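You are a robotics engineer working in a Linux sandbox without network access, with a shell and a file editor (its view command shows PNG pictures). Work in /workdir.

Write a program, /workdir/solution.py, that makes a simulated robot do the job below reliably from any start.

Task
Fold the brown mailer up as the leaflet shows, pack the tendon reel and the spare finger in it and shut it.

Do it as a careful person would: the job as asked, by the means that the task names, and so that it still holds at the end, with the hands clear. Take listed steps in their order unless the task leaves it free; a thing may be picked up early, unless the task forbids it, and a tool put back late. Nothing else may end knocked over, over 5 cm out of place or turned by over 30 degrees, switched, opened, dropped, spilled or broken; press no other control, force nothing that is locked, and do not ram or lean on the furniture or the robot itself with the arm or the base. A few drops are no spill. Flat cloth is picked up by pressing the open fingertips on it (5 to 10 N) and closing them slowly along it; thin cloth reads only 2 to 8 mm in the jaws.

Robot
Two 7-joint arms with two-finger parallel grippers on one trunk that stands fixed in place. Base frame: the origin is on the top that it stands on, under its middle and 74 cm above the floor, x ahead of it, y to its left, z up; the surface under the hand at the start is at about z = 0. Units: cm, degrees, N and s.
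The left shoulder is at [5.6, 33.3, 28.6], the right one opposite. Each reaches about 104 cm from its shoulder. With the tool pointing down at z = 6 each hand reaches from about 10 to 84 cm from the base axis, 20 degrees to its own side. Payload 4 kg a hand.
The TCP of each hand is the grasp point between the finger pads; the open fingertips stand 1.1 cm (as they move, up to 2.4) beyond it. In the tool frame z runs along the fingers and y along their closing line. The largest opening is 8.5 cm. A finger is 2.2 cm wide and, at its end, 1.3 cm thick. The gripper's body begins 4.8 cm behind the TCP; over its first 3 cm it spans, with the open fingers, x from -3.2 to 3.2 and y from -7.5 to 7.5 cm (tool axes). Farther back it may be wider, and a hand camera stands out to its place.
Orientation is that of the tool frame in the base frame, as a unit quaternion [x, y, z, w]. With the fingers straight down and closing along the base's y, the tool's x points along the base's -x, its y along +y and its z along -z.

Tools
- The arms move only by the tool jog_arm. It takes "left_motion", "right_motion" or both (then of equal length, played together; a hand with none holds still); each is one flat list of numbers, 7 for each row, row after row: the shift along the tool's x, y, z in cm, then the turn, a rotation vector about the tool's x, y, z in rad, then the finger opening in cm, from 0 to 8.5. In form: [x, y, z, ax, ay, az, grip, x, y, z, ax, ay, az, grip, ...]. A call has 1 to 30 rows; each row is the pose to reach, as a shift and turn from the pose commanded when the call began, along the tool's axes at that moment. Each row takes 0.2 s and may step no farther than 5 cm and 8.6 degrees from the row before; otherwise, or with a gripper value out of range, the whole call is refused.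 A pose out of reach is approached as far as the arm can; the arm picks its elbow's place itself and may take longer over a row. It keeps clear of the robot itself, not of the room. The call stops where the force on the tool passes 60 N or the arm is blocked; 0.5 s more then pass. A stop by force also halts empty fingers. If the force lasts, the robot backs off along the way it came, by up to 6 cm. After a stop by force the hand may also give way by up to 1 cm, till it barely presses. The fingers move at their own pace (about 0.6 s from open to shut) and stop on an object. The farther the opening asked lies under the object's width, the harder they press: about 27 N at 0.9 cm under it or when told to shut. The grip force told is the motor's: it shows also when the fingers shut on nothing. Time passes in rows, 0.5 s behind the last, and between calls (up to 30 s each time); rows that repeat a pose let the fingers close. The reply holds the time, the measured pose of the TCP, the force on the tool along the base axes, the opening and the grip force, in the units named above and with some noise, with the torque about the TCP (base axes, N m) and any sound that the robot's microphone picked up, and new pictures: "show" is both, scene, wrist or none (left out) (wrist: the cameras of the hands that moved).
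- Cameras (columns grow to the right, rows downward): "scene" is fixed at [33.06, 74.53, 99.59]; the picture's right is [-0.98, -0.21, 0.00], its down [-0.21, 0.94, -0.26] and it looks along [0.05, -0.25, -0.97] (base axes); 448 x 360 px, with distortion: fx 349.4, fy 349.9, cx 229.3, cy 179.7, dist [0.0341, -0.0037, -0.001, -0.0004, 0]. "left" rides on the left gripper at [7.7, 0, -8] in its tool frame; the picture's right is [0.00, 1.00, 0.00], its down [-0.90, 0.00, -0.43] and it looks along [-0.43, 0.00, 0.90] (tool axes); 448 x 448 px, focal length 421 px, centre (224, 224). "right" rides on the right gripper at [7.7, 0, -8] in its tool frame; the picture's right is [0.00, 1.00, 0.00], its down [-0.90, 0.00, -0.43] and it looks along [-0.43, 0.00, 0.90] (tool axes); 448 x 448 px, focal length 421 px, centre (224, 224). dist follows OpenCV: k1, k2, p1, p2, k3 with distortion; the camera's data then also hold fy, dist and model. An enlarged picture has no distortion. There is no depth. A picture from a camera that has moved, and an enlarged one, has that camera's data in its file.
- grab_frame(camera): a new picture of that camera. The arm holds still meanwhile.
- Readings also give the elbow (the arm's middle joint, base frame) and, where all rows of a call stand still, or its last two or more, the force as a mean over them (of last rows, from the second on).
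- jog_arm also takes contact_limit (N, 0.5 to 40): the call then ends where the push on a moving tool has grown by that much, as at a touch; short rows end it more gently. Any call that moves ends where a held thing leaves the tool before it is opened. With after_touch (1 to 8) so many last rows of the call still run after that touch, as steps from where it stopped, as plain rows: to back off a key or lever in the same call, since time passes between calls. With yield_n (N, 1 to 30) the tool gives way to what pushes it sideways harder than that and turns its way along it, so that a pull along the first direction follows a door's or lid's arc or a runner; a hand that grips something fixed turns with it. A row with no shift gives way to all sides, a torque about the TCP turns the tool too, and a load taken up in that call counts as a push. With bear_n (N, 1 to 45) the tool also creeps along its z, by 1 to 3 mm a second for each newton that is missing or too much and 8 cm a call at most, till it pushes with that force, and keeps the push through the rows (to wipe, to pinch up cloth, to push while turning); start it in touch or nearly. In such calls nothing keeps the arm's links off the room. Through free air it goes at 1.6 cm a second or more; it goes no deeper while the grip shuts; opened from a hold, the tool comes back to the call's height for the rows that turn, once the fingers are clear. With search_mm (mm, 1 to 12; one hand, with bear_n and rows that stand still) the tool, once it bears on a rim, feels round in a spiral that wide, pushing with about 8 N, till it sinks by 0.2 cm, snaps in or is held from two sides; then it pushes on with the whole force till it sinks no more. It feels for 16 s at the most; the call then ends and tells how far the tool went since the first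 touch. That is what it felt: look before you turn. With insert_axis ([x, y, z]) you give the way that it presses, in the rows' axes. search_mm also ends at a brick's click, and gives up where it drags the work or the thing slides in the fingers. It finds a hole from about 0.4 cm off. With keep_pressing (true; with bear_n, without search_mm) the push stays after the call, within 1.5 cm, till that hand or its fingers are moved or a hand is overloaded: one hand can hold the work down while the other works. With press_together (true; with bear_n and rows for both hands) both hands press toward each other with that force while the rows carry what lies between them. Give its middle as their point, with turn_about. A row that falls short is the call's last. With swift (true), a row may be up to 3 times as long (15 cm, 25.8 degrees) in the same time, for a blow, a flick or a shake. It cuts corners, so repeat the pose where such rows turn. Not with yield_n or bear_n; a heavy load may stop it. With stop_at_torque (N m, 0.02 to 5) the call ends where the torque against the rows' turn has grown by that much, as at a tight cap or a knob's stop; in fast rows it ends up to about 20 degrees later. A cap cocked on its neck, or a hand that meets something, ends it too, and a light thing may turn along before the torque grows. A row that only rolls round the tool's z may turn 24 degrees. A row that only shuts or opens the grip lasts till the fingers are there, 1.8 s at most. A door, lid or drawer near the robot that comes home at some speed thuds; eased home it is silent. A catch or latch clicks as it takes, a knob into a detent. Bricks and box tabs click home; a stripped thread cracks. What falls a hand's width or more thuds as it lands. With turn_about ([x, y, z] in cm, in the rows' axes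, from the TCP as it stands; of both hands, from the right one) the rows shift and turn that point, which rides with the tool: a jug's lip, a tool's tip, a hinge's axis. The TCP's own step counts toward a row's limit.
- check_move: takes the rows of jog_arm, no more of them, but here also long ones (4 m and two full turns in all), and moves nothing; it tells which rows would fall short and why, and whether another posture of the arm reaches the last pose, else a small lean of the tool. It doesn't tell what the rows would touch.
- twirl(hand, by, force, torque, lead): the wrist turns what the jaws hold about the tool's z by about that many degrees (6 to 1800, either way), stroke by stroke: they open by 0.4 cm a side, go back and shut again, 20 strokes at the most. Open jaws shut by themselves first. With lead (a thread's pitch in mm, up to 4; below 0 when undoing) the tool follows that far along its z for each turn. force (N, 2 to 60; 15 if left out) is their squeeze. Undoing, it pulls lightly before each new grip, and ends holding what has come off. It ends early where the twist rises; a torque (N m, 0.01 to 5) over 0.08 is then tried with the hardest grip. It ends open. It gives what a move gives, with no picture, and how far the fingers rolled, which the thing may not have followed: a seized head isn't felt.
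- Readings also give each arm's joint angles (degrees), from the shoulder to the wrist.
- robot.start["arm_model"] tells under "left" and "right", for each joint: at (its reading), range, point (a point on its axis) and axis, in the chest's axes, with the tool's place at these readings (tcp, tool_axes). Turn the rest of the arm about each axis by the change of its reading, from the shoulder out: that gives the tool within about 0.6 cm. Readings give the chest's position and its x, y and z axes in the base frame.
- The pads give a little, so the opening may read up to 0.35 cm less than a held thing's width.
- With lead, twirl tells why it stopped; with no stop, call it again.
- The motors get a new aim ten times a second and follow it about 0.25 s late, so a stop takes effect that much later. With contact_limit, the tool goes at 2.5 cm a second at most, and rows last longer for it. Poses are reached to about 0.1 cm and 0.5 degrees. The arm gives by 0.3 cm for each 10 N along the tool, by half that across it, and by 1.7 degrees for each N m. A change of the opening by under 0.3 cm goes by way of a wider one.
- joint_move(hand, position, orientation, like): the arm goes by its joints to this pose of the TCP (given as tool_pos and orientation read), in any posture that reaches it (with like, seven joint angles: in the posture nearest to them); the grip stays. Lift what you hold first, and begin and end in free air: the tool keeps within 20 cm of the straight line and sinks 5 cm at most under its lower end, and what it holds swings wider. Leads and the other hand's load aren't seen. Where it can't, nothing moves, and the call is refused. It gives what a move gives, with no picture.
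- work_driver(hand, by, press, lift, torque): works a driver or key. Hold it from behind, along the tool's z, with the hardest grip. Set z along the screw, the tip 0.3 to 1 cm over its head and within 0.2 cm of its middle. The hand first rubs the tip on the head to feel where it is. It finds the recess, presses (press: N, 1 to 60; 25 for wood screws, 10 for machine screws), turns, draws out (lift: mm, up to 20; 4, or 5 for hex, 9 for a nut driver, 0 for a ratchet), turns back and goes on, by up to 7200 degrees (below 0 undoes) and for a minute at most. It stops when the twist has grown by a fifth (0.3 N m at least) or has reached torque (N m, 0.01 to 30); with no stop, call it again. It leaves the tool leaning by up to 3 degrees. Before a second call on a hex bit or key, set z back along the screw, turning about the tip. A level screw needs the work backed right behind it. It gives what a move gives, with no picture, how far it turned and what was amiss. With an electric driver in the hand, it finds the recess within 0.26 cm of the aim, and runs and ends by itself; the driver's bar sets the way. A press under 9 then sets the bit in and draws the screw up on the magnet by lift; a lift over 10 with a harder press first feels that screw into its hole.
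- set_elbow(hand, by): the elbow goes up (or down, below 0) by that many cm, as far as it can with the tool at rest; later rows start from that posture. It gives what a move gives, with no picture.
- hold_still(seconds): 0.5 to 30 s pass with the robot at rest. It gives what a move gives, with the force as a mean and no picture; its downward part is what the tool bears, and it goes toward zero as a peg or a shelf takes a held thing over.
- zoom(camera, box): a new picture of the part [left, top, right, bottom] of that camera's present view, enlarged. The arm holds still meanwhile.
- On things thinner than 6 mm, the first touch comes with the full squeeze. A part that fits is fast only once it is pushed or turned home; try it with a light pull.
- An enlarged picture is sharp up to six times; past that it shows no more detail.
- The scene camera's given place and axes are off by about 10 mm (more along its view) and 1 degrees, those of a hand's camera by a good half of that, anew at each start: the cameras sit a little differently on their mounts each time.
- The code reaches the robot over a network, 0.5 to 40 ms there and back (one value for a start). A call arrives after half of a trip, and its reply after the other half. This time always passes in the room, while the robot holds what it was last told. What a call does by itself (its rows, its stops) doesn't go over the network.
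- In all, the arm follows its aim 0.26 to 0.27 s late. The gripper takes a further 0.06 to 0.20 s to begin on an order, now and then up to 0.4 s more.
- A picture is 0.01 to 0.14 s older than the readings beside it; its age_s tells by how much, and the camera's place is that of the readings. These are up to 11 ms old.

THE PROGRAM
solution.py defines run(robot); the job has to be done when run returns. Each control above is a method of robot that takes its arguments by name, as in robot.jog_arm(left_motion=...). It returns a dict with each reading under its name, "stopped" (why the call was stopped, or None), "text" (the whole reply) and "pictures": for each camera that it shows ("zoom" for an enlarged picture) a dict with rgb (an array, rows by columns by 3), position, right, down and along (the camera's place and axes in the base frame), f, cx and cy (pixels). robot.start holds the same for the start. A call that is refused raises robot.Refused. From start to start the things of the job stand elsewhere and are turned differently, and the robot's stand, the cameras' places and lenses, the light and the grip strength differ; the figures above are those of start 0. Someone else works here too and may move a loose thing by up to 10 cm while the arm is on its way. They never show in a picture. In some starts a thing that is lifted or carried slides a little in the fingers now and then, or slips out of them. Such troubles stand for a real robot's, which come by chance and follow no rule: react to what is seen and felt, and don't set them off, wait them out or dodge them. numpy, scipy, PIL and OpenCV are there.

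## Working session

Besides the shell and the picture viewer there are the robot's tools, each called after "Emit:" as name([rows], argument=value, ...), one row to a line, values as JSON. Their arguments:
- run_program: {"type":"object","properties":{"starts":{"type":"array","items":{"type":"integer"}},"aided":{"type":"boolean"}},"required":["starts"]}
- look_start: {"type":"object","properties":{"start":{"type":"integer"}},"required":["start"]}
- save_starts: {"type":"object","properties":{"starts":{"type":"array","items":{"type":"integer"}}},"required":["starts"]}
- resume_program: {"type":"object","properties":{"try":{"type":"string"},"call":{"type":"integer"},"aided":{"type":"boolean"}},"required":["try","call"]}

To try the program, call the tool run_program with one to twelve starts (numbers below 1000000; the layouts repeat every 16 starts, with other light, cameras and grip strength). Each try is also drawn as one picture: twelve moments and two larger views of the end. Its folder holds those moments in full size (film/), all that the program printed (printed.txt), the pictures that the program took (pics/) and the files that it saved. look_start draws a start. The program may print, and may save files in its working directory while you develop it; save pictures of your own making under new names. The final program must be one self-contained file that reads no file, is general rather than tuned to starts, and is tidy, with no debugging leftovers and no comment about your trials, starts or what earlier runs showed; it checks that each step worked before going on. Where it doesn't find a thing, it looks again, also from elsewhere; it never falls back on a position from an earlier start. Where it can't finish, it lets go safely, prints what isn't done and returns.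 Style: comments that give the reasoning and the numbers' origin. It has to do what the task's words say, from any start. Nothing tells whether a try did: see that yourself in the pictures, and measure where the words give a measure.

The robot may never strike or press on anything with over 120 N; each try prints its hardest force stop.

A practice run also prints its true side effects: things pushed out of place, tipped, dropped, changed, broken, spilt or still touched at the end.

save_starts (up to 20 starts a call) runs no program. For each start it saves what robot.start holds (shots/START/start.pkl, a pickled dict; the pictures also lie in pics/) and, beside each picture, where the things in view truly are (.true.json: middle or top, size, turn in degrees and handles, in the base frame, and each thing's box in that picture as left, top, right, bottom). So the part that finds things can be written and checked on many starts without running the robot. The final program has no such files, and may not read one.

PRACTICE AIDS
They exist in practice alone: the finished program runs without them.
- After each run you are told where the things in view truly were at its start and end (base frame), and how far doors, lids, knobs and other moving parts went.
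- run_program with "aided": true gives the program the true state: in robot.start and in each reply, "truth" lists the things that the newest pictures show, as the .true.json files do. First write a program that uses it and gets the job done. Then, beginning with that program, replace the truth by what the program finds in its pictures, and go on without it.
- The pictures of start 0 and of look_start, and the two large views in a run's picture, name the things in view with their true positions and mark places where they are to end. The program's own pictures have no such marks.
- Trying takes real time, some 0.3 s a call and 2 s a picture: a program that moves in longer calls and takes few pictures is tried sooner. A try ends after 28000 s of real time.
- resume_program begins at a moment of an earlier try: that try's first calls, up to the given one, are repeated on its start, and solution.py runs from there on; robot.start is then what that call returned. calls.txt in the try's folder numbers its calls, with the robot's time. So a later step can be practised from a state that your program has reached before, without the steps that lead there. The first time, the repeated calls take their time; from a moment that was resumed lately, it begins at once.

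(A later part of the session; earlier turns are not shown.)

```bash
cd /workdir; ls; cat dev/lib0.py; cat dev/e3.py
```

```text
dev
geo.py
mk
ortho.py
pics
runs
sheet
shots
solution.py
start0
t.py
tab.py
v
import numpy as np, cv2, time
from scipy.spatial.transform import Rotation as Rot
from PIL import Image
np.set_printoptions(precision=2,suppress=True,linewidth=200)
def unit(v):
    v=np.asarray(v,float); return v/np.linalg.norm(v)
def rot(axis,deg): return Rot.from_rotvec(unit(axis)*np.radians(deg)).as_matrix()
def frame(z,y=None,x=None):
    z=unit(z)
    if y is not None:
        y=np.asarray(y,float); y=unit(y-z*(y@z)); x=np.cross(y,z)
    else:
        x=np.asarray(x,float); x=unit(x-z*(x@z)); y=np.cross(z,x)
    return np.column_stack([x,y,z])
def rv(R): return Rot.from_matrix(R).as_rotvec()
class Bot:
    def __init__(s,robot):
        s.r=robot; s.last=robot.start; s.cmd={}; s.grip={}; s.n=0
        for h in('left','right'):
            s.cmd[h]=s.pose(h); s.grip[h]=8.5 if s.last[h+'_grip_width']>8.3 else (0 if s.last[h+'_grip_width']<0.5 else s.last[h+'_grip_width'])
        s.truth={}; s.take(robot.start)
    def take(s,r):
        for t in r.get('truth',[]) or []: s.truth[t['name'].replace('brown mailer ','')]=t
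        if 'left_tool_pos' in r: s.last=r
        return r
    def pose(s,h): return np.array(s.last[h+'_tool_pos'],float),Rot.from_quat(s.last[h+'_orientation']).as_matrix()
    def force(s,h): return np.array(s.last[h+'_wrist_force'])
    def go(s,left=None,right=None,step=4.5,dstep=8,**kw):
        """left/right: lists of (p,R,grip) waypoints of equal length"""
        W={h:w for h,w in(('left',left),('right',right)) if w is not None}
        rows={h:[] for h in W}; cur={h:(*s.cmd[h],s.grip[h]) for h in W}
        for i in range(len(next(iter(W.values())))):
            n=1; T={}
            for h in W:
                p,R,g=W[h][i]; p0,R0,g0=cur[h]
                p=p0 if p is None else np.asarray(p,float); R=R0 if R is None else R; g=g0 if g is None else g
                T[h]=(p,R,g)
                n=max(n,int(np.ceil(np.linalg.norm(p-p0)/step-1e-6)),int(np.ceil(np.degrees(np.linalg.norm(rv(R0.T@R)))/dstep-1e-6)))
            for h in W:
                p,R,g=T[h]; p0,R0,g0=cur[h]; w=rv(R0.T@R)
                for k in range(1,n+1):
                    rows[h].append((p0+(p-p0)*k/n,R0@Rot.from_rotvec(w*k/n).as_matrix(),g0+(g-g0)*k/n if kw.get('ramp') else g))
                cur[h]=T[h]
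        kw.pop('ramp',None)
        N=len(next(iter(rows.values()))); i=0
        while i<N:
            j=min(N,i+30)
            for h in W:
                for k in range(i,j):
                    if np.linalg.norm(rv(s.cmd[h][1].T@rows[h][k][1]))>2.6: j=k; break
            a={}
            for h in W:
                p0,R0=s.cmd[h]
                a[h+'_motion']=[float(v) for p,R,g in rows[h][i:j] for v in(*(R0.T@(p-p0)),*rv(R0.T@R),g)]
            r=s.take(s.r.jog_arm(**a,**kw)); s.n+=1
            for h in W:
                s.cmd[h]=rows[h][j-1][:2]; s.grip[h]=rows[h][j-1][2]
                if r['stopped'] or 'bear_n' in kw or 'yield_n' in kw: s.cmd[h]=s.pose(h)
            for ln in r['text'].split('\n'):
                if 'out of reach' in ln: print('  !!',ln); s.short=True
                if 'sound' in ln or 'click' in ln: print('  ~~',ln)
            if getattr(s,'short',False) and getattr(s,'strict',True): print(r['text']); raise SystemExit
            if r['stopped']:
                if 'as much as was asked' not in r['stopped']: print('  stop:',r['stopped'])
                if 'held thing left' in r['stopped']:
                    return s.go(**{h:rows[h][j-1:] for h in W},step=step,dstep=dstep,**kw)
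                return r
            i=j
        return r
    def check(s,h,poses):
        p0,R0=s.cmd[h]
        return s.r.check_move(**{h+'_motion':[float(v) for p,R,g in poses for v in(*(R0.T@(p-p0)),*rv(R0.T@R),g)]})
    def mv(s,h,p=None,R=None,g=None,**kw): return s.go(**{h:[(p,R,g)]},**kw)
    def err(s,h):
        p,R=s.pose(h); return p-s.cmd[h][0],np.degrees(rv(R@s.cmd[h][1].T))
    def snap(s,name,cam='scene',box=None):
        r=s.take(s.r.grab_frame(camera=cam) if box is None else s.r.zoom(camera=cam,box=[int(b) for b in box])); s.n+=1
        p=r['pictures'][cam if box is None else 'zoom']; Image.fromarray(p['rgb']).save(name+'.png'); return p
    def zoomat(s,name,P,half):
        p=s.r.start['pictures']['scene'] if 'scene' in s.r.start.get('pictures',{}) else None
        if not hasattr(s,'sc'): s.sc=p or s.snap('sc')
        p=s.sc; d=np.asarray(P)-p['position']; z=d@p['along']; u=p['f']*(d@p['right'])/z+p['cx']; v=p['f']*(d@p['down'])/z+p['cy']; w=p['f']*half/z
        return s.snap(name,'scene',[max(0,u-w),max(0,v-w*.8),min(448,u+w),min(360,v+w*.8)])
    def angles(s): return {k:round(t['now']) for k,t in s.truth.items() if 'now' in t and k!='lid' or (k=='lid' and 'now' in t)}
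DOWN=np.array([0,0,-1.])
TIP=2.4
class M:
    """mailer frame from the truth"""
    def __init__(s,b):
        t=b.truth['brown mailer']; s.c=np.array(t['centre'])*[1,1,0]; s.R=rot([0,0,1],t['yaw'])
    def P(s,*p): return s.c+s.R@np.array(p,float)
    def D(s,*p): return s.R@np.array(p,float)
    def inv(s,P): return s.R.T@(P-s.c)
def tipat(P,R,g=0,off=(0,0,TIP)): return (np.asarray(P)-R@np.array(off),R,g)
def st(b,m,label,h='left'):
    t=b.truth['brown mailer']; p,R=b.pose(h)
    f=b.last.get(h+'_mean force',b.last[h+'_wrist_force'])
    print(label,'tip',m.inv(p+R[:,2]*TIP),'F',m.R.T@np.array(f),'o',m.R.T@b.force('right' if h=='left' else 'left'),{k:v for k,v in b.angles().items() if v},m.inv(np.array(t['centre'])),t['yaw'],t.get('tilt'))
SH={'left':np.array([6,33,28.58]),'right':np.array([6,-33,28.58])}
def _Rz(a):
    c,s=np.cos(a),np.sin(a); o=np.zeros_like(a); return np.stack([np.stack([c,-s,o],-1),np.stack([s,c,o],-1),np.stack([o,o,o+1],-1)],-2)
def _Ry(a):
    c,s=np.cos(a),np.sin(a); o=np.zeros_like(a); return np.stack([np.stack([c,o,s],-1),np.stack([o,o+1,o],-1),np.stack([-s,o,c],-1)],-2)
def ik(h,p,R,sw=0.):
    p=np.asarray(p,float); L1,L2=42.08,31.43
    W=p-30.95*R[...,:,2]; v=W-SH[h]; d=np.linalg.norm(v,axis=-1); n=v/d[...,None]
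    a=np.arccos(np.clip((L1**2+d**2-L2**2)/(2*L1*d),-1,1))
    up=np.array([0,0,1.])-n*n[...,2:]; up/=np.linalg.norm(up,axis=-1)[...,None]; side=np.cross(n,up)
    sw=np.radians(sw); e=up*np.cos(sw)+side*np.sin(sw)
    u=n*np.cos(a)[...,None]+e*np.sin(a)[...,None]; E=SH[h]+L1*u; f=W-E; f/=np.linalg.norm(f,axis=-1)[...,None]
    sg=np.where((u[...,:2]*n[...,:2]).sum(-1)<0,-1,1)
    q1=np.arctan2(u[...,1]*sg,u[...,0]*sg); q2=np.arccos(u[...,2])*sg; A=_Rz(q1)@_Ry(q2)
    g=np.einsum('...ji,...j->...i',A,f); q3=np.arctan2(g[...,1],g[...,0]); q4=np.arccos(np.clip(g[...,2],-1,1)); A=A@_Rz(q3)@_Ry(q4)
    B=np.swapaxes(A,-1,-2)@R*np.array([-1,-1,1]); q6=np.arccos(np.clip(B[...,2,2],-1,1)); q5=np.arctan2(B[...,1,2],B[...,0,2]); q7=np.arctan2(B[...,2,1],-B[...,2,0])
    s=1 if h=='left' else -1
    return np.degrees(np.stack([-q1*s,q2,q3*s,q4,q5*s,q6,q7*s],-1)),E,W
def jm(b,h,p,R,flip=False):
    q=ik(h,p,R)[0]
    if flip: q[4]-=180*np.sign(q[4]); q[6]-=180*np.sign(q[6]); q[5]*=-1
    r=b.take(b.r.joint_move(hand=h,position=[float(v) for v in p],orientation=Rot.from_matrix(R).as_quat().tolist(),like=q.tolist())); b.n+=1
    b.cmd[h]=(np.array(p,float),R)
    print('jm',h,q,r[h+'_joint angles'],b.err(h),r['stopped'],r['t']); return r
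def run(robot):
    b=Bot(robot); m=M(b)
    Rr=frame(m.D(0,-.6,-.8),y=m.D(-1,0,0))
    if Rr[2,0]<0: Rr=Rr@rot([0,0,1],180)
    Rl=frame(DOWN,x=m.D(0,-1,0))
    op=dict(g=8.5,off=(-1.1,0,1.1))
    jm(b,"right",*tipat(m.P(0,15,25),Rr)[:2])
    b.go(right=[tipat(m.P(-1.5,5,25),Rr,**op),tipat(m.P(-1.5,0,1.),Rr,**op)],left=[tipat(m.P(-3,-14,20),Rl),tipat(m.P(-3,-13,1),Rl)])
    def hold():
        b.mv('right',b.cmd['right'][0]+[0,0,-1.5],contact_limit=3,step=.3); b.go(right=[(None,None,None)]*10,bear_n=25,keep_pressing=True,insert_axis=(Rr.T@DOWN).tolist()); st(b,m,'hold','right')
    hold(); m=M(b)
    r=b.mv('left',b.cmd['left'][0]+[0,0,-1.5],contact_limit=2,step=.2)
    z=b.pose('left')[0][2]
    p=b.pose('left')[0]; b.mv('left',[p[0],p[1],z+0.02])
    b.mv('left',b.cmd['left'][0]+m.D(0,1.5,0),contact_limit=3,step=.15); st(b,m,'edge')
    p0=b.cmd['left'][0]; L=6.1
    def arc(a):
        t=np.radians(a); r=L-0.6
        return (p0+m.D(0,L-r*np.cos(t),r*np.sin(t)),None,None)
    b.go(left=[arc(a) for a in(0,0,0,0,3,6,10,15,20,25,30,35,40,45,50,55,60)]);st(b,m,'60'); assert b.angles()['front wall']>40
    b.go(left=[arc(a) for a in(65,70,75)]);st(b,m,'75')
    def face(a,r=4.8):
        t=np.radians(a); return tipat(m.P(-3,-5.1-r*np.cos(t)-.15*np.sin(t)-1.1,.1+r*np.sin(t)-.15*np.cos(t)),Rl)
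    b.go(left=[arc(80),arc(82)]);st(b,m,'82')
    b.go(left=[(b.cmd['left'][0]+[0,0,-1.2],None,None)],step=.4);st(b,m,'down')
    b.go(left=[face(90)]*5);st(b,m,'90')
    b.go(left=[face(70),face(50),face(35)]);st(b,m,'rel')
    b.take(robot.hold_still(seconds=5)); st(b,m,'later')
    b.mv('right',b.cmd['right'][0]+[0,0,3]); b.go(right=[tipat(m.P(-1.5,7,3.),Rr,**op),tipat(m.P(-1.5,7,1.),Rr,**op)]);hold(); m=M(b)
    for top,wait in((105,0),(120,0),(120,5),(135,0),(150,0),(165,0),(178,0)):
        b.go(left=[face(a) for a in range(60,top,8)]+[face(top)]*5);st(b,m,f'top{top}')
        if wait: b.take(robot.hold_still(seconds=wait)); st(b,m,'held')
        b.go(left=[face(a) for a in range(top,top-25,-8)]+[face(top-24)]*4);st(b,m,'  -24')
        b.go(left=[face(a) for a in range(top-24,45,-8)]+[face(45)]*2);st(b,m,'  rel')
    b.take(robot.hold_still(seconds=20)); st(b,m,'later')
```

View /workdir/runs/002_start0/blank.png

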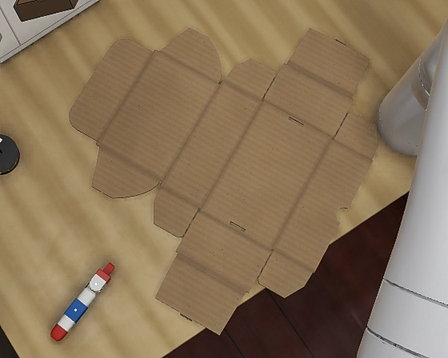

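```bash
cd /workdir; ls runs/017_start15 runs/017_start15/pics v runs/002_start0 runs/003*; cat dev/e5.py; cat sheet; ./sheet v/b.png 3 1.3 runs/017_start15/b0.png runs/017_start15/b1.png runs/017_start15/b2.png
```

```text
runs/002_start0:
blank.png
calls.txt
film
film.png
l1.png
l2.png
l3.png
l4.png
l5.png
l6.png
leaf.png
pics
printed.txt
solution.py

runs/003_start2:
a0.png
a1.png
a2.png
a3.png
a4.png
a5.png
a6.png
calls.txt
film
film.png
pics
printed.txt
solution.py

runs/017_start15:
b0.png
b1.png
b2.png
calls.txt
film
film.png
pics
printed.txt
solution.py

runs/017_start15/pics:
000_left.json
000_left.png
000_right.json
000_right.png
000_scene.json
000_scene.png
003_left.json
003_left.png
005_left.json
005_left.png
008_left.json
008_left.png

v:
a.png
all.png
b.png
s0.png
import pickle
def run(robot):
    b=Bot(robot); m=M(b); D={}
    def snap(n,cam,box=None):
        p=b.snap(n,cam,box); D[n]=(p,b.pose('left'),b.pose('right'),b.last['left_joint angles'],b.last['right_joint angles'])
    def look(h,C,T,up):
        z=unit(np.array(T)-C); Rc=frame(z,x=up); R=Rc@rot([0,1,0],25.5); return np.array(C)-R@np.array([7.7,0,-8]),R
    # blank from above
    for i,(x,y) in enumerate([(-10,0),(0,17),(0,5)]):
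        T=m.P(x,y,0); C=T+[0,0,28 if i<2 else 48]
        jm(b,'left',*look('left',C,T,[1,0.3,0])) if i==0 else b.mv('left',*look('left',C,T,[1,0.3,0]))
        snap(f'b{i}','left')
    D['truth']=b.truth
    jm(b,'left',[36,42,14],frame(DOWN,x=[1,0,0]))
    jm(b,'right',*look('right',[36,-3,26.],[36,42,26],[0,0,1]))
    snap('g0','right'); snap('g1','right',[150,200,300,350])
    b.go(left=[(None,None,0)]*3); snap('g1c','right',[150,200,300,350])
    b.mv('left',None,frame(DOWN,x=[0,-1,0])); snap('g2','right'); snap('g3','right',[150,200,300,350])
    b.go(left=[(None,None,8.5)]*3); snap('g4','right',[150,200,300,350])
    b.go(left=[(None,None,4.5)]*3); snap('g5','right',[150,200,300,350])
    jm(b,'right',[36,-25,30],frame(DOWN,x=[1,0,0]))
    jm(b,'left',*look('left',[22,55,30.],[0,0,18],[0,0,1]));snap('m0','left')
    pickle.dump(D,open('D.pkl','wb'))
#!/usr/bin/env python3
import sys
from PIL import Image, ImageDraw
# sheet out cols scale files...
out,cols,sc=sys.argv[1],int(sys.argv[2]),float(sys.argv[3]); F=sys.argv[4:]
I=[Image.open(f).convert('RGB') for f in F]
w=int(max(i.width for i in I)*sc); h=int(max(i.height for i in I)*sc)
W=Image.new('RGB',(w*cols,h*((len(I)+cols-1)//cols)))
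for k,(i,f) in enumerate(zip(I,F)):
    j=i.resize((int(i.width*sc),int(i.height*sc)),Image.LANCZOS); ImageDraw.Draw(j).text((3,3),f.split('/')[-1][:-4],fill=(0,255,255)); W.paste(j,((k%cols)*w,(k//cols)*h))
W.save(out)
```

View /workdir/v/b.png

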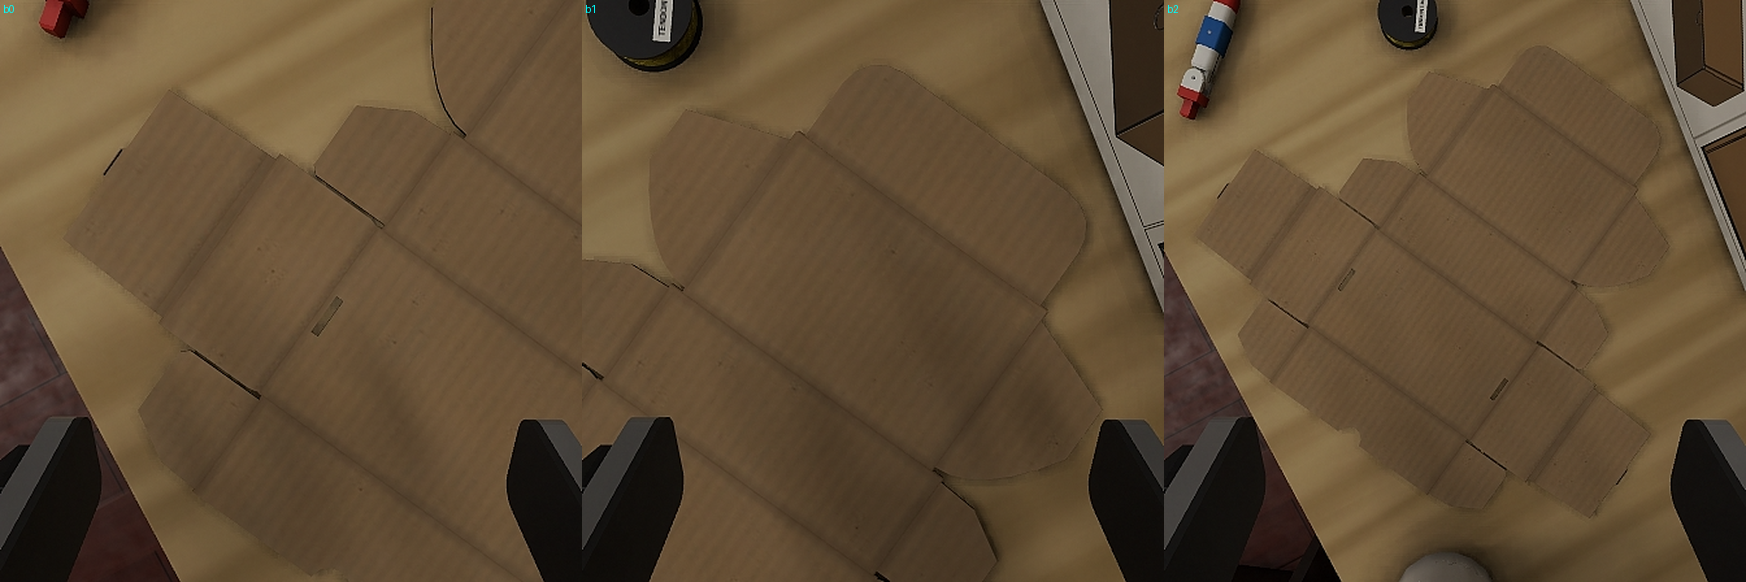

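```bash
cd /workdir; cat runs/017_start15/pics/008_left.json; cat shots/15/pics/*scene*.true.json | head -c 3500; echo; cat ortho.py
```

```text
{"position": [32.84, 40.17, 48.17], "right": [0.2896, -0.9571, 0.0046], "down": [-0.9571, -0.2896, 0.0005], "along": [0.0009, -0.0044, -1.0], "f": 420.6, "cx": 224.0, "cy": 224.0, "age_s": 0.021}{"time_s": 0.0, "things": [{"name": "brown mailer", "centre": [28.1, 41.9, 0.1], "size": [17.4, 10.2, 0.2], "yaw": -109.0, "tilt": 0, "foot_top_z": [0.0, 0.3], "box": [254, 204, 336, 262]}, {"name": "tendon reel", "centre": [53.7, 51.0, 0.9], "size": [5.0, 5.0, 1.7], "yaw": 12.0, "tilt": 0, "foot_top_z": [0.0, 1.7], "box": [235, 129, 254, 149]}, {"name": "brown mailer inside", "top": [28.5, 41.7, 0.3], "size": [13.2, 7.6], "yaw": -109.0}, {"name": "spare finger", "centre": [45.7, 66.3, 1.0], "size": [11.5, 1.8, 1.9], "yaw": 177.0, "tilt": 0, "foot_top_z": [0.0, 1.9], "box": [184, 151, 192, 195]}, {"name": "brown mailer left back ear", "centre": [39.0, 49.4, 0.1], "handles": [[39.2, 51.1, 0.1]], "moves": "turns", "axis": [0.95, -0.32, 0.0], "pivot": [38.5, 47.2, 0.1], "now": 0.0, "shut_open": [90.0, 0.0], "box": [246, 181, 269, 204]}, {"name": "brown mailer left lid wing", "centre": [46.6, 46.1, 0.1], "handles": [[48.2, 47.9, 0.1]], "moves": "turns", "axis": [0.95, -0.32, 0.0], "pivot": [45.7, 44.1, 0.1], "now": 0.0, "shut_open": [90.0, 0.0], "box": [255, 150, 279, 182]}, {"name": "brown mailer left inner wall", "centre": [33.9, 59.2, 0.1], "handles": [[34.6, 61.3, 0.1]], "moves": "turns", "axis": [0.95, -0.32, 0.0], "pivot": [33.0, 56.4, 0.1], "now": -0.0, "shut_open": [90.0, 0.0], "box": [203, 196, 237, 238]}, {"name": "brown mailer left wall top", "centre": [32.9, 56.1, 0.1], "moves": "turns", "axis": [0.95, -0.32, 0.0], "pivot": [32.8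, 55.8, 0.1], "now": -0.0, "shut_open": [90.0, 0.0], "box": [228, 200, 239, 238]}, {"name": "brown mailer right lid wing", "centre": [40.3, 27.3, 0.1], "handles": [[40.5, 24.9, 0.1]], "moves": "turns", "axis": [-0.95, 0.32, 0.0], "pivot": [40.8, 29.4, 0.1], "now": 0.0, "shut_open": [90.0, 0.0], "box": [335, 162, 359, 195]}, {"name": "brown mailer left outer wall", "centre": [31.8, 53.0, 0.1], "moves": "turns", "axis": [0.95, -0.32, 0.0], "pivot": [30.8, 50.1, 0.1], "now": -0.0, "shut_open": [90.0, 0.0], "box": [229, 199, 263, 245]}, {"name": "leaflet", "centre": [61.9, 21.8, 13.3], "size": [42.0, 19.3, 26.5], "yaw": -141.0, "tilt": 0, "foot_top_z": [0.0, 26.5], "box": [275, 20, 455, 177]}, {"name": "brown mailer right back ear", "centre": [32.2, 29.2, 0.1], "handles": [[31.3, 27.7, 0.1]], "moves": "turns", "axis": [-0.95, 0.32, 0.0], "pivot": [33.2, 31.3, 0.1], "now": 0.0, "shut_open": [90.0, 0.0], "box": [334, 197, 356, 223]}, {"name": "brown mailer right inner wall", "centre": [22.2, 24.5, 0.1], "handles": [[21.5, 22.4, 0.1]], "moves": "turns", "axis": [-0.95, 0.32, 0.0], "pivot": [23.2, 27.3, 0.1], "now": -0.0, "shut_open": [90.0, 0.0], "box": [358, 227, 389, 270]}, {"name": "brown mailer back wall", "centre": [35.8, 39.3, 0.1], "moves": "turns", "axis": [-0.32, -0.95, 0.0], "pivot": [32.9, 40.2, 0.1], "now": -0.0, "shut_open": [90.0, 0.0], "box": [264, 182, 337, 219]}, {"name": "brown mailer lid", "centre": [43.4, 36.7, 0.1], "moves": "turns", "axis": [-0.32, -0.95, 0.0], "pivot": [38.7, 38.3, 0.1], "now": -0.0, "shut_open": [90.0, 0.0], "box": [272, 148, 340, 196]}, {"name": "brown mailer right wall top", "centre": [23.3, 27.6, 0.1], "moves": "turns", "axis": [-0.95, 0.32, 0.0], "pivot": [23.4, 27.9, 0.1], "now": -0.0, "shut_open": [90.0, 0.0], "box": [356, 227, 363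, 268]}]}
import json,pickle,numpy as np,cv2
from PIL import Image
def proj(p,P):
    d=P-p['position']; z=d@p['along']; x=d@p['right']/z; y=d@p['down']/z
    if 'dist' in p:
        k1,k2,p1,p2,k3=p['dist']; r2=x*x+y*y; k=1+k1*r2+k2*r2**2+k3*r2**3
        x,y=x*k+2*p1*x*y+p2*(r2+2*x*x), y*k+p1*(r2+2*y*y)+2*p2*x*y
        x=np.where(r2>1.2,99,x)
    u=p['f']*x+p['cx']; v=p.get('fy',p['f'])*y+p['cy']
    u=np.where(z>1,u,-99)
    return u,v
S=2.5
W=np.zeros((4*int(130*S),4*int(180*S),3),np.uint8)
for s in range(16):
    d=pickle.load(open(f'shots/{s}/start.pkl','rb'))
    h,w=int(130*S),int(180*S)
    r,c=np.mgrid[0:h,0:w]
    P=np.stack([90-r/S,90-c/S,0*r],-1)
    im=np.zeros((h,w,3),np.uint8)
    for cam in ['left','right','scene']:
        p=d['pictures'][cam]
        u,v=proj(p,P)
        a=cv2.remap(p['rgb'],u.astype('f4'),v.astype('f4'),cv2.INTER_LINEAR)
        m=a.sum(2)>0
        im[m]=a[m]
    f=lambda x,y:(int((90-y)*S),int((90-x)*S))
    for y in(33,-33): cv2.circle(im,f(6,y),int(5*S),(255,0,0),1)
    for x in range(-20,90,20):
        for y in range(-80,90,20): cv2.circle(im,f(x,y),1,(0,255,255),-1)
    cv2.circle(im,f(0,0),3,(0,255,0),-1)
    cv2.putText(im,str(s),(5,20),0,0.7,(255,255,0),2)
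    W[(s//4)*h:(s//4+1)*h,(s%4)*w:(s%4+1)*w]=im
Image.fromarray(W).save('v/a.png')
```

View /workdir/runs/002_start0/leaf.png

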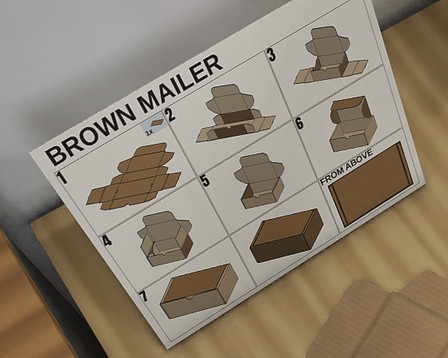

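```bash
cd /workdir; cat > dev/rect.py <<'E'
import json,numpy as np,cv2
from PIL import Image
S=24
xs=np.arange(-23,23,1/S); ys=np.arange(28,-13,-1/S)
X,Y=np.meshgrid(xs,ys)
a=np.radians(-109); P=np.stack([28.1+X*np.cos(a)-Y*np.sin(a),41.9+X*np.sin(a)+Y*np.cos(a),0*X+.25],-1)
p=json.load(open('runs/017_start15/pics/008_left.json')); im=np.array(Image.open('runs/017_start15/pics/008_left.png').convert('RGB'))
d=P-p['position']; z=d@p['along']; u=p['f']*(d@p['right'])/z+p['cx']; v=p['f']*(d@p['down'])/z+p['cy']
o=cv2.remap(im,(u-.5).astype('f4'),(v-.5).astype('f4'),cv2.INTER_CUBIC)
o=np.clip((o.astype(float)-50)*2.2,0,255).astype('u1')
for x in range(-22,23,2):
  for y in range(-12,28,2): cv2.circle(o,(int((x+23)*S),int((28-y)*S)),2 if x%10==0 or y%10==0 else 1,(0,255,255) if x%10 and y%10 else (0,0,255),-1)
Image.fromarray(o).save('v/a.png')
E
python dev/rect.py
```

```text
(no output)
```

View /workdir/v/a.png

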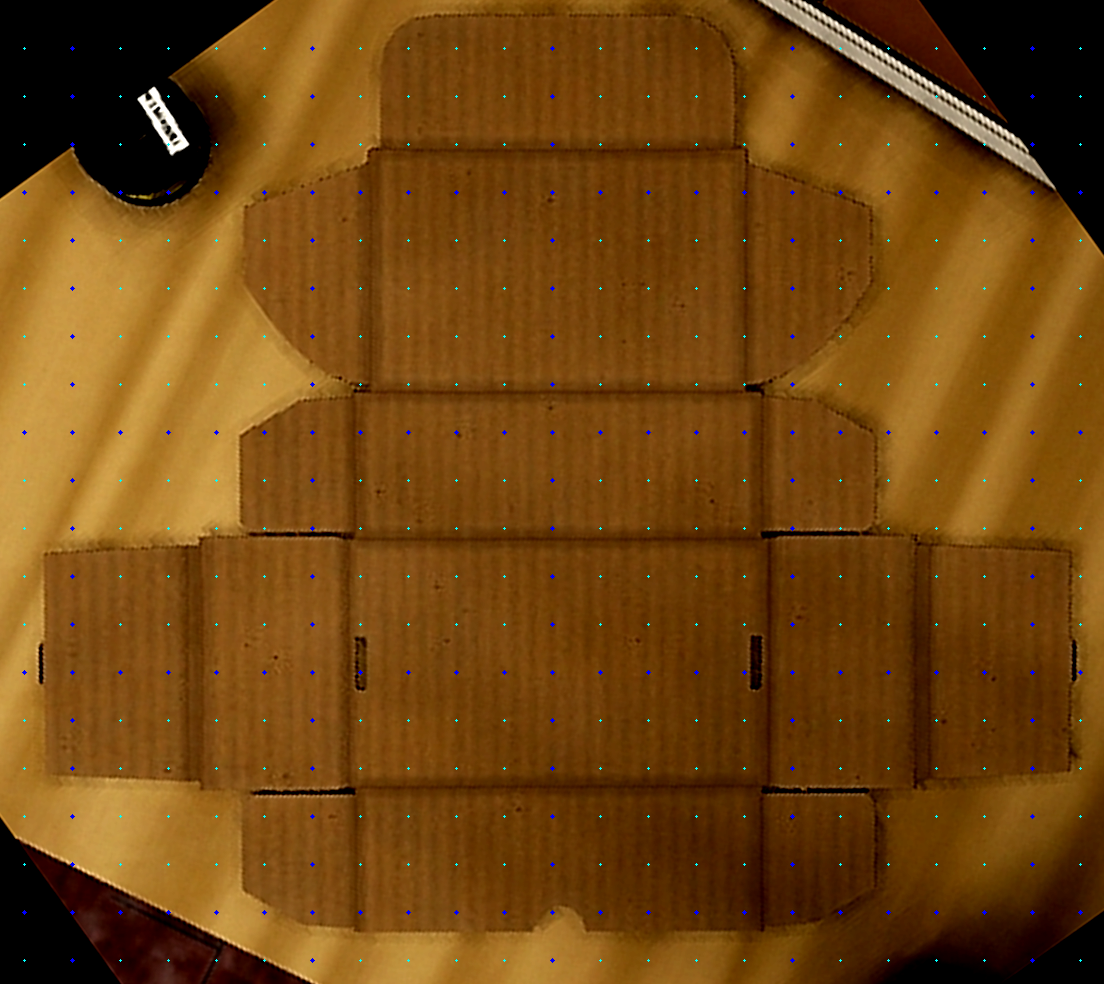

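```bash
cd /workdir
python ortho.py
```

```text
(no output)
```

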